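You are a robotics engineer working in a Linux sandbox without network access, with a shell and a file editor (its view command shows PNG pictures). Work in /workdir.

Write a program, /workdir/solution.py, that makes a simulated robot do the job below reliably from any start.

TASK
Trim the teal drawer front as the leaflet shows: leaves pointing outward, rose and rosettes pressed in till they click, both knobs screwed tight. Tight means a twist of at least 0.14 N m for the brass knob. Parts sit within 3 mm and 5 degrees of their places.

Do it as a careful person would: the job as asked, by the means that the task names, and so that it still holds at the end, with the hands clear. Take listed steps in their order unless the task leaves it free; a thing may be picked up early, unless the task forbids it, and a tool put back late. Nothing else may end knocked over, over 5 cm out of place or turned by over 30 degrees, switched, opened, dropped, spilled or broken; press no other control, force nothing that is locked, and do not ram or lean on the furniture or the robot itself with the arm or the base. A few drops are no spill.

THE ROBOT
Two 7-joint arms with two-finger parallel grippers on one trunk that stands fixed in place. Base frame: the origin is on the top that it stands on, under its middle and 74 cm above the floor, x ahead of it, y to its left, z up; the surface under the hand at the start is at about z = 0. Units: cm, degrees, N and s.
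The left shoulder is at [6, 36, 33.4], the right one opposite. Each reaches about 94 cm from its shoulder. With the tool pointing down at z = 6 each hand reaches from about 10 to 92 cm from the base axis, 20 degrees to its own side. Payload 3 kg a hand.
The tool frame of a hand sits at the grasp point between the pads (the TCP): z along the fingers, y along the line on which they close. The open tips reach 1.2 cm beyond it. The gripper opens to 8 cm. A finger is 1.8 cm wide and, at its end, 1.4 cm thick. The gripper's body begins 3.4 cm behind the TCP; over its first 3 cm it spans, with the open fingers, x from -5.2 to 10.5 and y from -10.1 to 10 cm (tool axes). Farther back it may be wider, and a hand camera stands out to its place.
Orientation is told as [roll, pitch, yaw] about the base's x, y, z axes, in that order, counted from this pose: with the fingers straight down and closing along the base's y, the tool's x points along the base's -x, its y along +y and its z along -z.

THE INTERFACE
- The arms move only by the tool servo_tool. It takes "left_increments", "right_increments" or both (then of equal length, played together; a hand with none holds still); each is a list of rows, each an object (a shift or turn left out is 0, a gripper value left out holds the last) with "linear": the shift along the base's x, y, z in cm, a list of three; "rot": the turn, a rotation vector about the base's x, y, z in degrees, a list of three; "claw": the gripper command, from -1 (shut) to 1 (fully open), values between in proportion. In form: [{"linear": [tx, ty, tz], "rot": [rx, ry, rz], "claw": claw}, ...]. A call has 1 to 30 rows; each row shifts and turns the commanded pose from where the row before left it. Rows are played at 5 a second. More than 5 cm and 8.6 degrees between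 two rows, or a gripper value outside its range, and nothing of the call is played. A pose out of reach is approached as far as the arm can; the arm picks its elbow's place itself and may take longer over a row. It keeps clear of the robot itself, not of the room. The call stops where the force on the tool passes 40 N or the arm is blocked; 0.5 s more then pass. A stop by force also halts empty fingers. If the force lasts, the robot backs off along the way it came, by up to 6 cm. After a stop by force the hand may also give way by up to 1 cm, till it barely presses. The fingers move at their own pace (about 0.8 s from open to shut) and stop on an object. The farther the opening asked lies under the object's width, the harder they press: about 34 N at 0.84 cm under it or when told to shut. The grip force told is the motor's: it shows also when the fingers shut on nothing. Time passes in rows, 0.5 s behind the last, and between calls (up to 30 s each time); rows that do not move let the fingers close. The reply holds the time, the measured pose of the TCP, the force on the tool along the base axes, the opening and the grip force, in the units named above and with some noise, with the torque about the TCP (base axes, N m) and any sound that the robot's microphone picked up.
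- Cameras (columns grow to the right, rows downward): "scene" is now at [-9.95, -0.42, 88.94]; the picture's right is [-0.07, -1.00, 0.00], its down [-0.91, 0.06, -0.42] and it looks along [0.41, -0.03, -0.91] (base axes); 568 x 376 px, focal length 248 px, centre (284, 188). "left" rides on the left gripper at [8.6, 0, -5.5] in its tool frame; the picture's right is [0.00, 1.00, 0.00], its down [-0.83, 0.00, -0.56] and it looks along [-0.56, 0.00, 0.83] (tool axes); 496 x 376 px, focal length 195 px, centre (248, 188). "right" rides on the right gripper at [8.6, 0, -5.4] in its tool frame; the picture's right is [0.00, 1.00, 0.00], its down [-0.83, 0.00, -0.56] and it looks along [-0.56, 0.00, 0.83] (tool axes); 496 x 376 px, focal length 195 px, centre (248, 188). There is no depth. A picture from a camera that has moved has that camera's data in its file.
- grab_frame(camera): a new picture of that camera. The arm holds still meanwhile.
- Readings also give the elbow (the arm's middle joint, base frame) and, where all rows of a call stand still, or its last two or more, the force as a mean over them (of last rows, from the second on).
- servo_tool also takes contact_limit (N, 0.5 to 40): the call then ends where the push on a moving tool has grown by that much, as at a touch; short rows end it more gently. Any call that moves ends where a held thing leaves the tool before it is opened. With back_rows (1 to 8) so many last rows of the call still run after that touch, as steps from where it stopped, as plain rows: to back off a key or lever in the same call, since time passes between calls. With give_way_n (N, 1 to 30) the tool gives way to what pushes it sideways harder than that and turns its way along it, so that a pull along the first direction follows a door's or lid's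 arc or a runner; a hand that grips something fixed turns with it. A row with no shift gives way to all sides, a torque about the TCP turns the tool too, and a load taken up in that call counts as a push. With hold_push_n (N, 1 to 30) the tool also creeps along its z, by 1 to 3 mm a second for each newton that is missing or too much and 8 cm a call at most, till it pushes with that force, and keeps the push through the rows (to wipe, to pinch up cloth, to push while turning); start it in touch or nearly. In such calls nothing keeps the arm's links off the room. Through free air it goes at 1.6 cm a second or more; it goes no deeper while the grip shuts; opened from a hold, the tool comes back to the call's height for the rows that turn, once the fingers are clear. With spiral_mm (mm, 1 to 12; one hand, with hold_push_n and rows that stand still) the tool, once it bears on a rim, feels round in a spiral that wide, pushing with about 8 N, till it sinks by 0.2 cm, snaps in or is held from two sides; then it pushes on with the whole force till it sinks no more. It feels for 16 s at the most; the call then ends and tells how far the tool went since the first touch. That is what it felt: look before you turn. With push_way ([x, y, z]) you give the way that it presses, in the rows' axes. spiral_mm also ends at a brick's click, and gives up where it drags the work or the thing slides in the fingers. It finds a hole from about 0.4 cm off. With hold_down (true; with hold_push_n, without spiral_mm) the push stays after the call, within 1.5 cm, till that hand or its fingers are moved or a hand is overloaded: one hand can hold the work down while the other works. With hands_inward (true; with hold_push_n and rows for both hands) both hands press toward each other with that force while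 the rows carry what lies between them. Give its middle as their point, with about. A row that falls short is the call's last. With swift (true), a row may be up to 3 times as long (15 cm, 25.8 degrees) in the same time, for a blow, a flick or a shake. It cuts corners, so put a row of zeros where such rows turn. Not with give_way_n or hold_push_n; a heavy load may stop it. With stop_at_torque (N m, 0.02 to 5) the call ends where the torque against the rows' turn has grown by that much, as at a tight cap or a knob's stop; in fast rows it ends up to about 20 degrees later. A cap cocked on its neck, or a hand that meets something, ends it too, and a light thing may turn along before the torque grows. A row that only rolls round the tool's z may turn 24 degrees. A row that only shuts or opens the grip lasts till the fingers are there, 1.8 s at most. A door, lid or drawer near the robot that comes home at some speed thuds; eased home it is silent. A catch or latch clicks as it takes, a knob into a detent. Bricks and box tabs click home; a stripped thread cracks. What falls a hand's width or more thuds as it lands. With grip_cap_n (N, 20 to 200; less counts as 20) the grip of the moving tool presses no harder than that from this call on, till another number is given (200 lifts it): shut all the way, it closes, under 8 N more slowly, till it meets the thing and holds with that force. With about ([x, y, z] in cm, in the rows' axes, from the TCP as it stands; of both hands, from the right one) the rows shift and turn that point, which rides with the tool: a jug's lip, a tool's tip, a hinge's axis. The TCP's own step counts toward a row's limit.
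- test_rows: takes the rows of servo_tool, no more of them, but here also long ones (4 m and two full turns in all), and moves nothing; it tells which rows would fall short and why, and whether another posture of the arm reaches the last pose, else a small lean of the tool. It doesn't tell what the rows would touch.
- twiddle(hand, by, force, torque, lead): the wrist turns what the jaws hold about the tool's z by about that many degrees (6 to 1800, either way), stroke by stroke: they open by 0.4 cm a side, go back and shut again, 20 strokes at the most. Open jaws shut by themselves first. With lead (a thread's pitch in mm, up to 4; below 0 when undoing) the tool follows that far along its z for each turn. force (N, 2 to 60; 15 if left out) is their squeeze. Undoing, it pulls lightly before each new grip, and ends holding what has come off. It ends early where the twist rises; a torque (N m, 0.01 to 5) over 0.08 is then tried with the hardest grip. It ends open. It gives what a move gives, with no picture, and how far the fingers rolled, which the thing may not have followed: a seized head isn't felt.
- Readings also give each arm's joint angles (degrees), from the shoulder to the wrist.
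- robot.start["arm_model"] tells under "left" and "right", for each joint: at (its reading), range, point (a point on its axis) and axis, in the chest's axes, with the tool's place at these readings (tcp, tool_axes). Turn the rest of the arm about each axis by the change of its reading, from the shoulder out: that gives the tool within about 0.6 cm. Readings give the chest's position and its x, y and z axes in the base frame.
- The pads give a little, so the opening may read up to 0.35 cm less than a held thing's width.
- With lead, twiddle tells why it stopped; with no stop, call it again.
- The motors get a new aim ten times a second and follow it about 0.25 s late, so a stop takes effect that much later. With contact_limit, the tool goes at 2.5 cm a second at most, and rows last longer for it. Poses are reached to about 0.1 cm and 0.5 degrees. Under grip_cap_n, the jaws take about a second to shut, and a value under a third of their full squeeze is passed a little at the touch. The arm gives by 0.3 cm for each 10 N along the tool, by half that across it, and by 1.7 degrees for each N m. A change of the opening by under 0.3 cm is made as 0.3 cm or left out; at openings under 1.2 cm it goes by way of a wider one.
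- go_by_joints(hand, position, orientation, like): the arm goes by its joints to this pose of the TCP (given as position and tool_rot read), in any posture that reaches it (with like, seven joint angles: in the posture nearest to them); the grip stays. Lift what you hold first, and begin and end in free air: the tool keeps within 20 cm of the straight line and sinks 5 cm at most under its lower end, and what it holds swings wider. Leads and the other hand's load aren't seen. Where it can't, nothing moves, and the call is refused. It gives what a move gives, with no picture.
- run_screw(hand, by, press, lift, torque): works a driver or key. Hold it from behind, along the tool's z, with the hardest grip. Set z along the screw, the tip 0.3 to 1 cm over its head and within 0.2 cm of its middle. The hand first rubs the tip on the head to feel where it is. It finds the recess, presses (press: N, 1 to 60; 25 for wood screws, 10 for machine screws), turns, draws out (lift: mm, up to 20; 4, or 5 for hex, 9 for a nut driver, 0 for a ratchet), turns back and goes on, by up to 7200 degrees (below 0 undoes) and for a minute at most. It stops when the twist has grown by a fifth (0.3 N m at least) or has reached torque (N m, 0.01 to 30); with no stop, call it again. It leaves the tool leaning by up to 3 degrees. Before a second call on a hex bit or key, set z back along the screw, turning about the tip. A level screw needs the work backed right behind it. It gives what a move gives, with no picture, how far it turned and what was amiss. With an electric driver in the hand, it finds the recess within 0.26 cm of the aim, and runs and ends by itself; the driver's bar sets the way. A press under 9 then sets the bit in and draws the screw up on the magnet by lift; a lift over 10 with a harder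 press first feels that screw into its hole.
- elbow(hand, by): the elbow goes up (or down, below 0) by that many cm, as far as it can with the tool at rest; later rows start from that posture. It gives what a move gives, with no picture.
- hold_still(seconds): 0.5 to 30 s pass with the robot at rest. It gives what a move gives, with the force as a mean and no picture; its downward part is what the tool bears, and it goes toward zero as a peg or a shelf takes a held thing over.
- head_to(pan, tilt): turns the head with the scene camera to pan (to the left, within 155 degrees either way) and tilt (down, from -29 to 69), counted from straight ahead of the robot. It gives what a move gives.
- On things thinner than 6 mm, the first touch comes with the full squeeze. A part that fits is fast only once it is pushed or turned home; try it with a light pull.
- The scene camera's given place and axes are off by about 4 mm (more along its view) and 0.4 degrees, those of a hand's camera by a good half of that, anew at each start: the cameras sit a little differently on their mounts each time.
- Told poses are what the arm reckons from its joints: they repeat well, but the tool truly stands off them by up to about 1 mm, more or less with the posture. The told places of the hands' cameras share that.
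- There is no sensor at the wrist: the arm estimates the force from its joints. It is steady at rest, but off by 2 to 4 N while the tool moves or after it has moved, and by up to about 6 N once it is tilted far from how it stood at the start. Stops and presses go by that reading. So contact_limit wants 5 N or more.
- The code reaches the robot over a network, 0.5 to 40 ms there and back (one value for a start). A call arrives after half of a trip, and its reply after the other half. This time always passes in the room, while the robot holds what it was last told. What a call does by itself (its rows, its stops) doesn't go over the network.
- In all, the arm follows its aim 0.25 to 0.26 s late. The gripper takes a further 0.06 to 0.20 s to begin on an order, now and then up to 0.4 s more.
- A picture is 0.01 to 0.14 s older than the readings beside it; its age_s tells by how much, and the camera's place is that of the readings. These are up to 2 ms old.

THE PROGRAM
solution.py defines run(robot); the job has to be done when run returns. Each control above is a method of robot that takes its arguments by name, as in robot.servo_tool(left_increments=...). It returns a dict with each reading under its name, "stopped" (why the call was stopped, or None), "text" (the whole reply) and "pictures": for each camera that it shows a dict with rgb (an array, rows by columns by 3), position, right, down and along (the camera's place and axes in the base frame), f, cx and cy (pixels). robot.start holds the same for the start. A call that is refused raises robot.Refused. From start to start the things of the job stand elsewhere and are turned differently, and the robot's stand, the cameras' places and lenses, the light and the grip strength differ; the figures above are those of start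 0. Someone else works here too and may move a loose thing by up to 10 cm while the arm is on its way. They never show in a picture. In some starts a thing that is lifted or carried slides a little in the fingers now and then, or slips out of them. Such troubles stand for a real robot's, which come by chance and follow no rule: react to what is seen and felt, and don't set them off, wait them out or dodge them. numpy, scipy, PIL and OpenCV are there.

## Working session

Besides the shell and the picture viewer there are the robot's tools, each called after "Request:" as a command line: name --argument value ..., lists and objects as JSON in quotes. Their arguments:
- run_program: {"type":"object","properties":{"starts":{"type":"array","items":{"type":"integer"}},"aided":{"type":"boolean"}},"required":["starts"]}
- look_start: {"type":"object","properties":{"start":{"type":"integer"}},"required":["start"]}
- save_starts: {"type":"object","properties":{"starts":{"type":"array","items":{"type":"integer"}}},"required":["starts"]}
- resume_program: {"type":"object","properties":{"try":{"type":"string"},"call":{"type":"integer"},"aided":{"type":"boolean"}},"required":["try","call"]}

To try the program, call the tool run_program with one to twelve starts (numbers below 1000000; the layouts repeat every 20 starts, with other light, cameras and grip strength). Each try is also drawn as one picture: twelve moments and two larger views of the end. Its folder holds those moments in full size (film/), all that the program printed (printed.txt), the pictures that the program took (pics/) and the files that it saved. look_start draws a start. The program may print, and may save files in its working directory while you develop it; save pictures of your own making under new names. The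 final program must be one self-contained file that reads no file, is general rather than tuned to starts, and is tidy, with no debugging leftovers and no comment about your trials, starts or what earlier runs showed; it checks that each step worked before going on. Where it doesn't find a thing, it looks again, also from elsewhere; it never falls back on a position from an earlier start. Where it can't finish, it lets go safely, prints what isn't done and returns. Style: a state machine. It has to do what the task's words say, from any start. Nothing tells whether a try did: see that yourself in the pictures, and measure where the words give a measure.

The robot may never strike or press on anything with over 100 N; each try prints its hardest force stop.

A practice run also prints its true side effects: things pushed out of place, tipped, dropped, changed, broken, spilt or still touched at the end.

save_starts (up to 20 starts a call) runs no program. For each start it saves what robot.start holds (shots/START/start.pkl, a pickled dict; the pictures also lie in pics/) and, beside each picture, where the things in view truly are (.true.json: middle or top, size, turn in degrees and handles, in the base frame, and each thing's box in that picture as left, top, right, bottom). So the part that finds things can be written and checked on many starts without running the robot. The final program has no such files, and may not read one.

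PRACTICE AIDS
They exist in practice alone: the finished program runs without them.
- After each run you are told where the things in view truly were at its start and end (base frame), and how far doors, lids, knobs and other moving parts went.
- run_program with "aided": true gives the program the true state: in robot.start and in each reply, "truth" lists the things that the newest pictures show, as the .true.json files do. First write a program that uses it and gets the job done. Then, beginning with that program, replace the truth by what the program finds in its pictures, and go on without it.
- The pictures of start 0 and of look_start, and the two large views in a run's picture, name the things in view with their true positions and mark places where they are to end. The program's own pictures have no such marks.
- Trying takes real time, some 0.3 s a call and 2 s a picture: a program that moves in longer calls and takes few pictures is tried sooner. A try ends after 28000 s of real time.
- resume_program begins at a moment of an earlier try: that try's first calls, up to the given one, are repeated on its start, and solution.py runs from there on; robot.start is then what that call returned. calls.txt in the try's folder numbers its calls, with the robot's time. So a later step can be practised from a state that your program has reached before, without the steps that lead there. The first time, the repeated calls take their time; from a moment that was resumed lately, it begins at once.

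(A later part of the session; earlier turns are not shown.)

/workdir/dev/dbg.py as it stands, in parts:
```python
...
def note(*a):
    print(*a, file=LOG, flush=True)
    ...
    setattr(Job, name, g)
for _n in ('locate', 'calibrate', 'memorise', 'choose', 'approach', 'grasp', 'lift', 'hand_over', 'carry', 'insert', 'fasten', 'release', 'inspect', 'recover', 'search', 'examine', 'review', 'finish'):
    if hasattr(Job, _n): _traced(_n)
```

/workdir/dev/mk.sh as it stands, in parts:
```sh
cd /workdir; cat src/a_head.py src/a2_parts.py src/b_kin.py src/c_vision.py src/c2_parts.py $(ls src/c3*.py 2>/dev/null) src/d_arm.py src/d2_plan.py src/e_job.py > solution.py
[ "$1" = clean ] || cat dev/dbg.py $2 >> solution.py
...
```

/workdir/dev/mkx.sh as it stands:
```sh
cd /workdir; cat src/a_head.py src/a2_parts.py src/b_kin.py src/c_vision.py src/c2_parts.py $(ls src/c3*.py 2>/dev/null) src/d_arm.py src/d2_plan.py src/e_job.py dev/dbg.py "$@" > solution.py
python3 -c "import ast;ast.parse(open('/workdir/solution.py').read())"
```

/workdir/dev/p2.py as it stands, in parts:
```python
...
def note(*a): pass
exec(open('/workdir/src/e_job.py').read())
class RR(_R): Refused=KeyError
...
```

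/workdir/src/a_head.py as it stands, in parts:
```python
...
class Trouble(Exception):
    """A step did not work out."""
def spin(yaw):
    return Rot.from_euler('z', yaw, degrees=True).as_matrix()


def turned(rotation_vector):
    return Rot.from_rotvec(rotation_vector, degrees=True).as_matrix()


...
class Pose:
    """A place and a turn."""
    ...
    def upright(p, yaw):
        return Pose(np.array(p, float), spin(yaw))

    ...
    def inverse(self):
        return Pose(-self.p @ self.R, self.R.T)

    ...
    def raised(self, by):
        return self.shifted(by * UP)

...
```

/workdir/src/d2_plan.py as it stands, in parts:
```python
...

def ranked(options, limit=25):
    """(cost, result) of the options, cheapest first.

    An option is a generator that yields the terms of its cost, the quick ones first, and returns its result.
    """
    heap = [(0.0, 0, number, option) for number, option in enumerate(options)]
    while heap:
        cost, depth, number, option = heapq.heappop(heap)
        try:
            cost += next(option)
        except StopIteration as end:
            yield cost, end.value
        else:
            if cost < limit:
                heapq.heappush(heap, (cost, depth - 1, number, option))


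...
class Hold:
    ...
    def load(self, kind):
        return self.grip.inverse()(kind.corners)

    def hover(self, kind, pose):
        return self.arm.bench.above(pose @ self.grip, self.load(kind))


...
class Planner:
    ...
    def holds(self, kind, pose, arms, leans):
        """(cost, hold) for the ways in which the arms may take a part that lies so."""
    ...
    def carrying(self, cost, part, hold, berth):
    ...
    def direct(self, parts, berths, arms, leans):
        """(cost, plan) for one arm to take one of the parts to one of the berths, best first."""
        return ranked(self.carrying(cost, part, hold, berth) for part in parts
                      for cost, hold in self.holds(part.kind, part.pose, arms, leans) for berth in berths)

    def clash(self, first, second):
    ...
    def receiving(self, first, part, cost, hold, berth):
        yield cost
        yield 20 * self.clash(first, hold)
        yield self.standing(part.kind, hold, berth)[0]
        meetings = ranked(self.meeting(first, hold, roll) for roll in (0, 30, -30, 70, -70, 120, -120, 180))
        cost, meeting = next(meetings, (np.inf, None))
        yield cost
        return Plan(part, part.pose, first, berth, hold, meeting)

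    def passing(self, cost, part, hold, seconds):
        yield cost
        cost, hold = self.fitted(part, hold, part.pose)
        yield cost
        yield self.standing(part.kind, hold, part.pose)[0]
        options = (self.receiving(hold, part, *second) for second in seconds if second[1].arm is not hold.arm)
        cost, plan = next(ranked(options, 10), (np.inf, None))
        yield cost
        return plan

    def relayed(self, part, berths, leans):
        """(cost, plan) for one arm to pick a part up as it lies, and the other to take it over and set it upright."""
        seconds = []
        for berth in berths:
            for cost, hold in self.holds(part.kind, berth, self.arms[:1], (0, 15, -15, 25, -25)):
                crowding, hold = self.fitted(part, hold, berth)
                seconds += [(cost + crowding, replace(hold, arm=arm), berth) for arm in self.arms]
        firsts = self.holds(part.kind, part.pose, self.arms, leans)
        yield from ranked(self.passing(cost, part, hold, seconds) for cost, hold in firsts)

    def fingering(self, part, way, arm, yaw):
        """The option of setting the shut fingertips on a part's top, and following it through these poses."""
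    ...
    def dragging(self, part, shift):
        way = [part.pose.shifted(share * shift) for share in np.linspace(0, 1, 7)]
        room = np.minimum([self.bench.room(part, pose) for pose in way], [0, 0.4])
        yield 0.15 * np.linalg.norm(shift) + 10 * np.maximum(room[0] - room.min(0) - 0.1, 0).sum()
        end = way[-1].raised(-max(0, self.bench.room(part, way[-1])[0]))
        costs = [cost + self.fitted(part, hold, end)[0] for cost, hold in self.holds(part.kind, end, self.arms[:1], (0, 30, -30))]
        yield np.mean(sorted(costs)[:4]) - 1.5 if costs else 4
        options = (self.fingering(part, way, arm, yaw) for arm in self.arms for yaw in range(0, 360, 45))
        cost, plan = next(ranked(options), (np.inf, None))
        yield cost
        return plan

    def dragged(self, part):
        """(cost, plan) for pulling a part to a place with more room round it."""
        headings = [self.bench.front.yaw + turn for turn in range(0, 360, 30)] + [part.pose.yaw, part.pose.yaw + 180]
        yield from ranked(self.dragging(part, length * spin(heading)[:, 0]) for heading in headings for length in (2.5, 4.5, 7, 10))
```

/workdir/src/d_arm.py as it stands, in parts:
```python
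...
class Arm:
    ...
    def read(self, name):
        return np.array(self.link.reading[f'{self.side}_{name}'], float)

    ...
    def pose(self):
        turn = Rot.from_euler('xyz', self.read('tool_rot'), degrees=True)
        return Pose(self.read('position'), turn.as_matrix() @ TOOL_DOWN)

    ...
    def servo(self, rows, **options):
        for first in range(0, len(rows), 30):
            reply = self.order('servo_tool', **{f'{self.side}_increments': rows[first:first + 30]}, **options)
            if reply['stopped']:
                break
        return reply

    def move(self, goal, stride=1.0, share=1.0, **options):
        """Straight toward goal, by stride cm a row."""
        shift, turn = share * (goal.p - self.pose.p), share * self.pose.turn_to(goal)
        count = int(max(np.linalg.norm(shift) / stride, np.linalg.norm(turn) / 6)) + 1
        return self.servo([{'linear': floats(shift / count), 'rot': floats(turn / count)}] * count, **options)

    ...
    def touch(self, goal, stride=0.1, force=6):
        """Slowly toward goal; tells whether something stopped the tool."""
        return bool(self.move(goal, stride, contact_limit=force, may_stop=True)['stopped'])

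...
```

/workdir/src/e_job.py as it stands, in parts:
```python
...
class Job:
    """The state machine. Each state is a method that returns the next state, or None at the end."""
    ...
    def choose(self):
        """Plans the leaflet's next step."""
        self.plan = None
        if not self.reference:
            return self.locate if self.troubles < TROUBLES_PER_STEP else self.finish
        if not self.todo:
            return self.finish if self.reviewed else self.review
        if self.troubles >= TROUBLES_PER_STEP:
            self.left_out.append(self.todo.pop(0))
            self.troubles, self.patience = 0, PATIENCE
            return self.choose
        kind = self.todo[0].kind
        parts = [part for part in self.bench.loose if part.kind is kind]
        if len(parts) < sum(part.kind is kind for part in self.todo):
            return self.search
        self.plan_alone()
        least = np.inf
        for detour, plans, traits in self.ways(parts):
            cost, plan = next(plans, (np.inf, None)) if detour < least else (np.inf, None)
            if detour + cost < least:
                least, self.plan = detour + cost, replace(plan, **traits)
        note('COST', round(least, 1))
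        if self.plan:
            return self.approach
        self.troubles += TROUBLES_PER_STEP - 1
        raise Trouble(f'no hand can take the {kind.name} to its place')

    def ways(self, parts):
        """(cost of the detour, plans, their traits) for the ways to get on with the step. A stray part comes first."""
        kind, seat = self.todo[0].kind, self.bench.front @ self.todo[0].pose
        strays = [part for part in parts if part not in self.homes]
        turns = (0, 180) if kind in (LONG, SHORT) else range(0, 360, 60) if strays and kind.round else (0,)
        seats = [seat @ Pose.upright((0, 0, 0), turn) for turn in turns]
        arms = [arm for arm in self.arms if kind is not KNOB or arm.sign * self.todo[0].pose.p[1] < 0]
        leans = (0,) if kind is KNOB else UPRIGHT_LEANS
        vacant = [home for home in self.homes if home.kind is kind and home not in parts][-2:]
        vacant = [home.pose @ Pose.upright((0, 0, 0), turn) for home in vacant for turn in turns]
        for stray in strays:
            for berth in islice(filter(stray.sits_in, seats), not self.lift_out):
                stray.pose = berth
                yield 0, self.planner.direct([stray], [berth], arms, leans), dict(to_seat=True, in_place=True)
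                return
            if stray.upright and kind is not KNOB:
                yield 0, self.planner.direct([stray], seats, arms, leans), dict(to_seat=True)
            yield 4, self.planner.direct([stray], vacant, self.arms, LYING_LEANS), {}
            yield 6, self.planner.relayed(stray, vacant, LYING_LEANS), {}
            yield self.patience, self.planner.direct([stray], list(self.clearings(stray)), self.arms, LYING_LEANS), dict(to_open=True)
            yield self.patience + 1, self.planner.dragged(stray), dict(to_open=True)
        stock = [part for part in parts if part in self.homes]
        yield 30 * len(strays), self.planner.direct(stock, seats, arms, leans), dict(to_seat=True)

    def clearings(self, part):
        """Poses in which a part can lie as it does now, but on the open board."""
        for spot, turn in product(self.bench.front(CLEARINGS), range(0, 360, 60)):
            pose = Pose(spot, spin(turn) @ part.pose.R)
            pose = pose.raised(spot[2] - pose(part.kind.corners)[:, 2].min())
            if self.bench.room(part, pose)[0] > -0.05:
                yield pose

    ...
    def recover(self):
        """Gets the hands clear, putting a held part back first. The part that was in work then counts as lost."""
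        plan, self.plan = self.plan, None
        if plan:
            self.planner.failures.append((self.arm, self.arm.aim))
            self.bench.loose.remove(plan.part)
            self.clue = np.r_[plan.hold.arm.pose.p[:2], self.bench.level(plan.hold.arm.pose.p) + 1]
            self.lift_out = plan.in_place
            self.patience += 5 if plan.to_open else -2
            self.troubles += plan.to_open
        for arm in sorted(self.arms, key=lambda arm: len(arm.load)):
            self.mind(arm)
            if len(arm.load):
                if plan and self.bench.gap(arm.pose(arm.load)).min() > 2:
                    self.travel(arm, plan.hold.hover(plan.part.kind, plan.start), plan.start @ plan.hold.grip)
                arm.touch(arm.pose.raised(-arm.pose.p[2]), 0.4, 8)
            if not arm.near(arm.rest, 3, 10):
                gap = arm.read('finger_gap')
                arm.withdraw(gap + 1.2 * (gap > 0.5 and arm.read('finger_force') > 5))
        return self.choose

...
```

```bash
cd /workdir; cp -r src src_v5; python3 - <<'E'
import re
p='src/d2_plan.py'; s=open(p).read()
def rep(a,b):
    global s
    assert s.count(a)==1,(a,s.count(a)); s=s.replace(a,b)
rep('''def ranked(options, limit=25):
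    """(cost, result) of the options, cheapest first.
''','''def cheapest(options, limit=25):
    """(cost, result) of the cheapest option, or (inf, None) if none stays under the limit.
''')
rep('''    while heap:
        cost, depth, number, option = heapq.heappop(heap)
        try:
            cost += next(option)
        except StopIteration as end:
            yield cost, end.value
        else:
            if cost < limit:
                heapq.heappush(heap, (cost, depth - 1, number, option))
''','''    while heap and heap[0][0] < limit:
        cost, depth, number, option = heapq.heappop(heap)
        try:
            heapq.heappush(heap, (cost + next(option), depth - 1, number, option))
        except StopIteration as end:
            return cost, end.value
    return np.inf, None
''')
rep('''        """(cost, plan) for one arm to take one of the parts to one of the berths, best first."""
        return ranked(self.carrying(cost, part, hold, berth) for part in parts
                      for cost, hold in self.holds(part.kind, part.pose, arms, leans) for berth in berths)
''','''        """The options of one arm taking one of the parts to one of the berths."""
        for part in parts:
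            for (cost, hold), berth in product(self.holds(part.kind, part.pose, arms, leans), berths):
                yield self.carrying(cost, part, hold, berth)
''')
rep('''        meetings = ranked(self.meeting(first, hold, roll) for roll in (0, 30, -30, 70, -70, 120, -120, 180))
        cost, meeting = next(meetings, (np.inf, None))
''','''        cost, meeting = cheapest(self.meeting(first, hold, roll) for roll in (0, 30, -30, 70, -70, 120, -120, 180))
''')
rep("cost, plan = next(ranked(options, 10), (np.inf, None))","cost, plan = cheapest(options, 10)")
rep('''"""(cost, plan) for one arm to pick a part up as it lies, and the other to take it over and set it upright."""''','''"""The options of one arm picking a part up as it lies, and the other taking it over to set it upright."""''')
rep('''        firsts = self.holds(part.kind, part.pose, self.arms, leans)
        yield from ranked(self.passing(cost, part, hold, seconds) for cost, hold in firsts)
''','''        for cost, hold in self.holds(part.kind, part.pose, self.arms, leans):
            yield self.passing(cost, part, hold, seconds)
''')
rep('''        options = (self.fingering(part, way, arm, yaw) for arm in self.arms for yaw in range(0, 360, 45))
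        cost, plan = next(ranked(options), (np.inf, None))
''','''        cost, plan = cheapest(self.fingering(part, way, arm, yaw) for arm in self.arms for yaw in range(0, 360, 45))
''')
rep('''"""(cost, plan) for pulling a part to a place with more room round it."""''','''"""The options of pulling a part to a place with more room round it."""''')
rep('''        yield from ranked(self.dragging(part, length * spin(heading)[:, 0]) for heading in headings for length in (2.5, 4.5, 7, 10))''',
'''        for heading, length in product(headings, (2.5, 4.5, 7, 10)):
            yield self.dragging(part, length * spin(heading)[:, 0])

''')
open(p,'w').write(s)
p='src/e_job.py'; s=open(p).read()
rep('''        for detour, plans, traits in self.ways(parts):
            cost, plan = next(plans, (np.inf, None)) if detour < least else (np.inf, None)
            if detour + cost < least:
''','''        for detour, options, traits in self.ways(parts):
            cost, plan = cheapest(options, min(25, least - detour)) if detour < least else (np.inf, None)
            if plan:
''')
rep('(cost of the detour, plans, their traits)','(cost of the detour, options, their traits)')
rep("list(self.clearings(stray))","self.clearings(stray)")
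rep('''                arm.touch(arm.pose.raised(-arm.pose.p[2]), 0.4, 8)
''','''                arm.touch(arm.pose.raised(-arm.pose.p[2]), 0.4, 8)
                self.clue = arm.pose.p
''')
open(p,'w').write(s)
E
sed -i "s/'approach', 'grasp'/'approach', 'drag', 'grasp'/" dev/dbg.py
export OMP_NUM_THREADS=1 OPENBLAS_NUM_THREADS=1; timeout 550 python3 dev/p2.py 2>&1 | tail -80
```

```text
21.12 knob    t  0 [ 18 -29   1] cost 5.0 tray r lean 10 roll 0 w3.0 -> lean 9 6s
25.10 knob    t  0 [-4 -7  2] cost 4.3 tray l lean 0 roll 0 w3.0 -> lean -4 1s
27.10 knob    t  0 [  6 -23   2] cost 4.1 tray l lean 0 roll 0 w3.0 -> lean 0 1s
24.11 knob    t 78 [ 15 -29   0] cost 8.2 tray r lean -44 roll 0 w3.0 -> lean 35 10s
26.8  knob    t 78 [-13  11  -2] cost 14.1 tray r lean 0 roll 0 w3.0 -> lean 0 23s
27.9  knob    t 78 [ 14 -27   0] cost 14.4 tray r lean -37 roll 0 w3.0 -> lean 41 3s
22.10 knob    t153 [11 -5  0] cost 7.9 tray l lean 28 roll 0 w3.0 -> lean 0 RELAY w3.0 1s
20.12 knob    t180 [ 12 -19   0] cost 6.3 tray r lean 0 roll 0 w3.0 -> lean 0 RELAY w3.0 4s
20.13 knob    t180 [ 15 -29   0] cost 6.5 tray r lean 0 roll -1 w3.0 -> lean 0 RELAY w3.0 2s
23.12 knob    t180 [  7 -34   1] cost 6.5 tray r lean 0 roll -1 w3.0 -> lean 0 RELAY w3.0 4s
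25.2  leaf    t  0 [13 19  0] cost 1.7 seat l lean 0 roll 0 w2.3 -> lean 0 0s
20.2  leaf    t 39 [5 6 1] cost 8.4 tray r lean -37 roll 0 w4.9 -> lean -1 1s
23.2  leaf    t 39 [-3 12  1] cost 8.8 tray r lean 28 roll 0 w4.9 -> lean -8 1s
21.2  leaf    t 90 [ 13 -11  -1] cost 12.0 tray r lean 0 roll 2 w1.1 -> lean 25 RELAY w4.9 8s
22.3  leaf    t180 [16 23 -1] cost 9.8 tray l lean 0 roll 0 w2.3 -> lean 0 RELAY w4.9 7s
27.2  leaf    t180 [17 26 -1] cost 9.3 tray l lean 0 roll -1 w2.3 -> lean 0 RELAY w4.9 7s
26.4  long mo t  6 [13 30  0] cost 1.2 seat l lean 0 roll -1 w1.4 -> lean -5 0s
23.7  long mo t 13 [-8 23 -1] cost 8.1 tray r lean 10 roll -7 w1.4 -> lean 22 9s
21.8  long mo t 64 [ 3 22  0] cost 10.3 tray l lean 0 roll 0 w1.6 -> lean 0 RELAY w1.4 59s
25.6  long mo t 90 [ 7 27  0] cost 9.7 tray r lean 0 roll 2 w1.4 -> lean 0 RELAY w1.4 41s
27.5  long mo t 90 [-18   2  -3] cost 10.0 tray r lean 0 roll 4 w1.4 -> lean 0 RELAY w1.4 11s
21.7  long mo t 91 [-11  19  -1] cost 9.8 tray r lean 0 roll 1 w1.4 -> lean 0 RELAY w1.4 22s
20.8  long mo t130 [11 39  0] cost 9.1 tray l lean 0 roll 0 w1.6 -> lean 0 RELAY w1.4 83s
24.7  long mo t130 [-1 20 -1] cost 15.9 tray r lean 0 roll 0 w-1.3 -> lean 0 23s
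25.7  long mo t130 [ 2 16  1] cost 9.3 tray l lean 0 roll 0 w1.6 -> lean 0 RELAY w1.4 67s
27.6  long mo t130 [ 0 27  0] cost 9.5 tray r lean 0 roll 0 w1.6 -> lean 0 RELAY w1.4 10s
22.7  long mo t133 [ 6 20 -1] cost 14.6 tray l lean -30 roll 0 w1.6 -> lean 0 RELAY w1.4 2s
22.8  long mo t180 [ 0 31  0] cost 8.8 tray l lean 0 roll 0 w1.4 -> lean 0 RELAY w1.4 3s
23.8  long mo t180 [ 5 34  0] cost 8.2 tray l lean 0 roll 0 w1.4 -> lean 0 RELAY w1.4 12s
20.1  rose    t  0 [  2 -12   2] cost 0.4 seat l lean 0 roll 0 w4.6 -> lean -1 0s
23.1  rose    t  0 [  2 -15   2] cost 0.4 seat l lean 0 roll 0 w4.6 -> lean -1 1s
21.1  rose    t 21 [  8 -14   2] cost 6.6 tray l lean 0 roll -10 w4.6 -> lean -20 19s
24.1  rose    t129 [  2 -19   1] cost 7.3 tray l lean -10 roll 0 w4.6 -> lean 0 RELAY w4.6 19s
22.1  rose    t136 [ 11 -28   1] cost 9.3 tray l lean 0 roll 0 w4.6 -> lean -25 RELAY w4.6 18s
25.1  rose    t143 [-10 -24   0] cost 6.8 tray l lean 0 roll 0 w4.6 -> lean 0 RELAY w4.6 6s
26.1  rose    t144 [  7 -29   1] cost 7.2 tray l lean 0 roll 0 w4.6 -> lean 0 RELAY w4.6 8s
27.1  rose    t144 [ -3 -25   1] cost 7.1 tray l lean 0 roll 0 w4.6 -> lean 0 RELAY w4.6 8s
20.5  rosette t  0 [  2 -24   0] cost 0.7 seat l lean 0 roll 0 w3.0 -> lean 0 4s
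21.4  rosette t  0 [ -6 -24   0] cost 3.0 seat l lean 8 roll 0 w3.0 -> lean 10 38s
21.3  rosette t 31 [-4  5  2] cost 7.1 tray l lean 0 roll 0 w3.0 -> lean -30 4s
22.4  rosette t 31 [ -3 -11   1] cost 6.1 tray l lean 20 roll 0 w3.0 -> lean -8 1s
24.6  rosette t 31 [ -5 -24   0] cost 2.0 seat l lean 0 roll 0 w3.0 -> lean 3 24s
26.3  rosette t 31 [ -8 -14   2] cost 7.1 tray l lean -10 roll 0 w3.0 -> lean 26 12s
27.4  rosette t 31 [ 19 -15   0] cost 7.3 tray l lean 0 roll -12 w3.0 -> lean 26 7s
22.6  rosette t 32 [ -6 -20   0] cost 6.4 tray l lean 20 roll 0 w3.0 -> lean -10 2s
23.5  rosette t 88 [25 -4 -1] cost 29.8 tray l lean -44 roll 0 w3.0 -> lean -44 15s
24.9  short m t  0 [14 14  0] cost 1.1 seat l lean 0 roll 0 w1.4 -> lean 0 0s
26.7  short m t 12 [ 0 10  1] cost 6.4 tray r lean 10 roll 5 w1.4 -> lean -1 1s
20.10 short m t 42 [ 6 20  0] cost 15.6 tray r lean 0 roll 0 w-1.3 -> lean 0 25s
23.10 short m t 90 [12 -2 -1] cost 15.0 tray l lean 0 roll 0 w-1.3 -> lean 0 14s
```

```bash
cd /workdir; cat > dev/groove.py <<'E'


# ---- harness: lets left-tray parts fall into the groove, with a shortened list
RNG = [None]; DROPPED = set()
_carry, _mem = Job.carry, Job.memorise
def memorise(self):
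    self.todo = [self.todo[i] for i in (0, 1, 3, 7, 9)]
    return _mem(self)
def carry(self):
    if RNG[0] is None: RNG[0] = np.random.default_rng(int(abs(self.link.robot.start['pictures']['scene']['position'][0]) * 1e4) + 3)
    rng, plan = RNG[0], self.plan; step = id(self.todo[0]); kind = plan.part.kind
    if step not in DROPPED and plan.to_seat and not kind.round:
        DROPPED.add(step)
        arm, hold = self.arm, plan.hold
        f = self.bench.front
        part = Pose(f((rng.uniform(-2, 3), 20.1 + rng.normal() * .3, 1.5)), turned(rng.normal(size=3) * [15, 2, 4]) @ plan.start.R)
        at = part @ hold.grip
        arm.move(hold.hover(kind, part), 2.5); arm.move(at); arm.load = arm.load[:0]
        arm.servo([{'claw': 0.3}], may_stop=True)
        note('DROP', kind.name, f.inverse()(at.p).round(1))
        raise Trouble('dev drop')
    return _carry(self)
Job.carry, Job.memorise = carry, memorise
E
bash dev/mkx.sh dev/groove.py
```

```text
(no output)
```

Request:
run_program --starts '[20,21,22,23]' --aided true

```text
start 20: the program ran to its end; ended at 971 s after 489 calls; force stops 1, the hardest at 40 N; side effects: none; picture: runs/022_start20/film.png
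truly, at the start (base frame, cm): long beaded moulding middle [28.5, 36.0, 3.0], turned 0.0 degrees; long beaded moulding middle [28.5, 31.0, 3.0], turned 0.0 degrees; short beaded moulding middle [24.5, 26.0, 3.0], turned 0.0 degrees; short beaded moulding middle [24.5, 21.0, 3.0], turned 0.0 degrees; cast leaf middle [35.4, 26.0, 2.9], turned 0.0 degrees; cast leaf middle [35.4, 21.0, 2.9], turned 0.0 degrees; small cast rosette middle [20.5, -26.5, 3.3], turned -90.0 degrees; small cast rosette middle [20.5, -33.5, 3.3], turned -90.0 degrees; small cast rosette middle [28.0, -26.5, 3.3], turned -90.0 degrees; large cast rose middle [28.0, -33.5, 3.6], turned -90.0 degrees; brass knob middle [35.5, -26.5, 3.9], turned -90.0 degrees; brass knob middle [35.5, -33.5, 3.9], turned -90.0 degrees; drawer front leaflet middle [61.5, -2.8, 13.3], turned -90.0 degrees; trim carrying board middle [32.5, -2.5, 1.4], turned -90.0 degrees; drawer front middle [26.0, -2.5, 2.4], turned -90.0 degrees
truly, at the end (base frame, cm): long beaded moulding middle [25.1, 16.3, 3.1], turned 0.0 degrees; long beaded moulding middle [20.0, -2.6, 3.6], turned 90.0 degrees; short beaded moulding middle [24.5, 19.4, 3.6], turned -176.0 degrees; short beaded moulding middle [24.5, 21.1, 3.0], turned 1.0 degrees; cast leaf middle [26.0, -8.0, 3.5], turned -90.0 degrees; cast leaf middle [26.7, 17.8, 2.6], turned 0.0 degrees; small cast rosette middle [20.5, -26.5, 3.3], turned -90.0 degrees; small cast rosette middle [20.5, -33.5, 3.3], turned -90.0 degrees; small cast rosette middle [20.5, -40.5, 3.3], turned -90.0 degrees; small cast rosette middle [20.0, 7.4, 3.9], turned -90.0 degrees; large cast rose middle [26.0, -2.6, 4.2], turned -89.0 degrees; brass knob middle [35.5, -26.5, 3.9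], turned -90.0 degrees; brass knob middle [35.5, -33.5, 3.9], turned -90.0 degrees
carry: dev drop
carry: dev drop
grasp: the fingers met something above the short moulding
carry: dev drop
lift: the part slipped out of the right hand
grasp: the fingers met something above the short moulding
grasp: the fingers met something above the short moulding
insert: the left arm falls short of [26. 21.  5.]
grasp: the fingers met something above the short moulding
grasp: the fingers met something above the short moulding
grasp: the fingers met something above the short moulding
Not done: the short moulding at [0.0, -10.0] cm from the middle of the front.

start 21: the program ran to its end; ended at 375 s after 255 calls; force stops 0; side effects: none; picture: runs/022_start21/film.png
truly, at the start (base frame, cm): long beaded moulding middle [28.5, 31.0, 3.0], turned 0.0 degrees; long beaded moulding middle [28.5, 26.0, 3.0], turned 0.0 degrees; short beaded moulding middle [24.5, 21.0, 3.0], turned 0.0 degrees; short beaded moulding middle [24.5, 16.0, 3.0], turned 0.0 degrees; cast leaf middle [35.3, 21.0, 2.9], turned 0.0 degrees; cast leaf middle [35.3, 16.0, 2.9], turned 0.0 degrees; small cast rosette middle [20.5, -31.5, 3.3], turned -90.0 degrees; small cast rosette middle [28.0, -31.5, 3.3], turned -90.0 degrees; large cast rose middle [28.0, -38.5, 3.6], turned -90.0 degrees; brass knob middle [35.5, -31.5, 3.9], turned -90.0 degrees; brass knob middle [35.5, -38.5, 3.9], turned -90.0 degrees; drawer front leaflet middle [61.0, -7.5, 13.3], turned -90.0 degrees; trim carrying board middle [32.5, -7.5, 1.4], turned -90.0 degrees
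truly, at the end (base frame, cm): long beaded moulding middle [25.3, 11.4, 3.2], turned 0.0 degrees; long beaded moulding middle [20.0, -7.6, 3.6], turned -90.0 degrees; short beaded moulding middle [26.1, -17.5, 3.6], turned -179.0 degrees; short beaded moulding middle [27.3, 12.9, 4.2], turned 1.0 degrees; cast leaf middle [26.1, -13.0, 3.5], turned -90.0 degrees; cast leaf middle [26.3, 12.8, 2.6], turned -1.0 degrees; small cast rosette middle [20.5, -31.5, 3.3], turned -90.0 degrees; small cast rosette middle [20.5, -38.5, 3.3], turned -90.0 degrees; small cast rosette middle [20.5, -45.5, 3.3], turned -90.0 degrees; small cast rosette middle [20.0, 2.5, 3.9], turned -90.0 degrees; large cast rose middle [26.0, -7.5, 4.2], turned -89.0 degrees; brass knob middle [35.5, -31.5, 3.9], turned -90.0 degrees; brass knob middle [35.5, -38.5, 3.9], turned -90.0 degrees
carry: dev drop
carry: dev drop
carry: dev drop

start 22: the program ran to its end; ended at 1112 s after 544 calls; force stops 1, the hardest at 45 N; side effects: none; picture: runs/022_start22/film.png
truly, at the start (base frame, cm): long beaded moulding middle [33.5, 36.0, 3.0], turned 0.0 degrees; long beaded moulding middle [33.5, 31.0, 3.0], turned 0.0 degrees; short beaded moulding middle [29.5, 26.0, 3.0], turned 0.0 degrees; short beaded moulding middle [29.5, 21.0, 3.0], turned 0.0 degrees; cast leaf middle [40.3, 26.0, 2.9], turned 0.0 degrees; cast leaf middle [40.3, 21.0, 2.9], turned 0.0 degrees; small cast rosette middle [25.5, -26.5, 3.3], turned -90.0 degrees; small cast rosette middle [25.5, -33.5, 3.3], turned -90.0 degrees; small cast rosette middle [25.5, -40.5, 3.3], turned -90.0 degrees; small cast rosette middle [33.0, -26.5, 3.3], turned -90.0 degrees; large cast rose middle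 [33.0, -33.5, 3.6], turned -90.0 degrees; brass knob middle [40.5, -26.5, 3.9], turned -90.0 degrees; brass knob middle [40.5, -33.5, 3.9], turned -90.0 degrees; drawer front leaflet middle [66.4, -0.3, 13.3], turned -90.0 degrees; trim carrying board middle [37.5, -2.5, 1.4], turned -90.0 degrees; drawer front middle [31.0, -2.5, 2.4], turned -90.0 degrees
truly, at the end (base frame, cm): long beaded moulding middle [29.9, 26.0, 3.4], turned -180.0 degrees; long beaded moulding middle [24.9, -2.6, 3.6], turned 90.0 degrees; short beaded moulding middle [33.2, 19.5, 3.6], turned 3.0 degrees; short beaded moulding middle [29.5, 21.1, 3.0], turned 2.0 degrees; cast leaf middle [31.0, -8.1, 3.5], turned -89.0 degrees; cast leaf middle [39.4, 17.5, 2.4], turned -5.0 degrees; small cast rosette middle [24.9, 7.4, 3.9], turned -89.0 degrees; small cast rosette middle [25.5, -33.5, 3.3], turned -90.0 degrees; small cast rosette middle [25.5, -40.5, 3.3], turned -90.0 degrees; small cast rosette middle [33.0, -26.5, 3.3], turned -90.0 degrees; large cast rose middle [31.0, -2.6, 4.2], turned -90.0 degrees; brass knob middle [40.5, -26.5, 3.9], turned -90.0 degrees; brass knob middle [40.5, -33.5, 3.9], turned -90.0 degrees
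carry: dev drop
carry: dev drop
carry: dev drop
grasp: the fingers met something above the short moulding
grasp: the fingers met something above the short moulding
grasp: the fingers met something above the short moulding
grasp: the fingers met something above the short moulding
inspect: the top of the short moulding is 0.4 cm off
grasp: the fingers met something above the short moulding
grasp: the fingers met something above the short moulding
grasp: the fingers met something above the short moulding
Not done: the short moulding at [0.0, -10.0] cm from the middle of the front.

start 23: the program ran to its end; ended at 1282 s after 656 calls; force stops 0; side effects: none; picture: runs/022_start23/film.png
truly, at the start (base frame, cm): long beaded moulding middle [28.5, 41.0, 3.0], turned 0.0 degrees; long beaded moulding middle [28.5, 36.0, 3.0], turned 0.0 degrees; short beaded moulding middle [24.5, 31.0, 3.0], turned 0.0 degrees; short beaded moulding middle [24.5, 26.0, 3.0], turned 0.0 degrees; cast leaf middle [35.3, 31.0, 2.9], turned 0.0 degrees; cast leaf middle [35.3, 26.0, 2.9], turned 0.0 degrees; small cast rosette middle [20.5, -21.5, 3.3], turned -90.0 degrees; small cast rosette middle [20.5, -28.5, 3.3], turned -90.0 degrees; small cast rosette middle [20.5, -35.5, 3.3], turned -90.0 degrees; small cast rosette middle [28.0, -21.5, 3.3], turned -90.0 degrees; large cast rose middle [28.0, -28.5, 3.6], turned -90.0 degrees; brass knob middle [35.5, -21.5, 3.9], turned -90.0 degrees; brass knob middle [35.5, -28.5, 3.9], turned -90.0 degrees; drawer front leaflet middle [61.4, 1.4, 13.3], turned -91.0 degrees; trim carrying board middle [32.5, 2.5, 1.4], turned -90.0 degrees; drawer front middle [26.0, 2.5, 2.4], turned -90.0 degrees
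truly, at the end (base frame, cm): long beaded moulding middle [20.0, 2.5, 3.6], turned 90.0 degrees; long beaded moulding middle [19.0, 27.6, 3.2], turned 1.0 degrees; short beaded moulding middle [24.1, 29.9, 3.4], turned -6.0 degrees; short beaded moulding middle [24.4, 25.9, 3.0], turned 1.0 degrees; cast leaf middle [26.0, -2.9, 3.5], turned -89.0 degrees; cast leaf middle [27.0, 22.1, 2.5], turned 0.0 degrees; small cast rosette middle [20.5, -21.5, 3.3], turned -90.0 degrees; small cast rosette middle [20.5, -28.5, 3.3], turned -90.0 degrees; small cast rosette middle [20.5, -35.5, 3.3], turned -90.0 degrees; small cast rosette middle [19.9, 12.5, 3.9], turned -91.0 degrees; large cast rose middle [26.0, 2.5, 4.2], turned -90.0 degrees; brass knob middle [35.5, -21.5, 3.9], turned -90.0 degrees; brass knob middle [35.5, -28.5, 3.9], turned -90.0 degrees
carry: dev drop
carry: dev drop
grasp: the fingers met something above the short moulding
carry: dev drop
grasp: the fingers met something above the short moulding
insert: the right arm falls short of [28. 26.  5.]
grasp: the fingers met something above the short moulding
grasp: the fingers met something above the short moulding
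carry: the part slipped out of the right hand
insert: the pins of the short moulding do not find their holes
grasp: the fingers met something above the short moulding
Not done: the short moulding at [0.0, -10.0] cm from the middle of the front.
```

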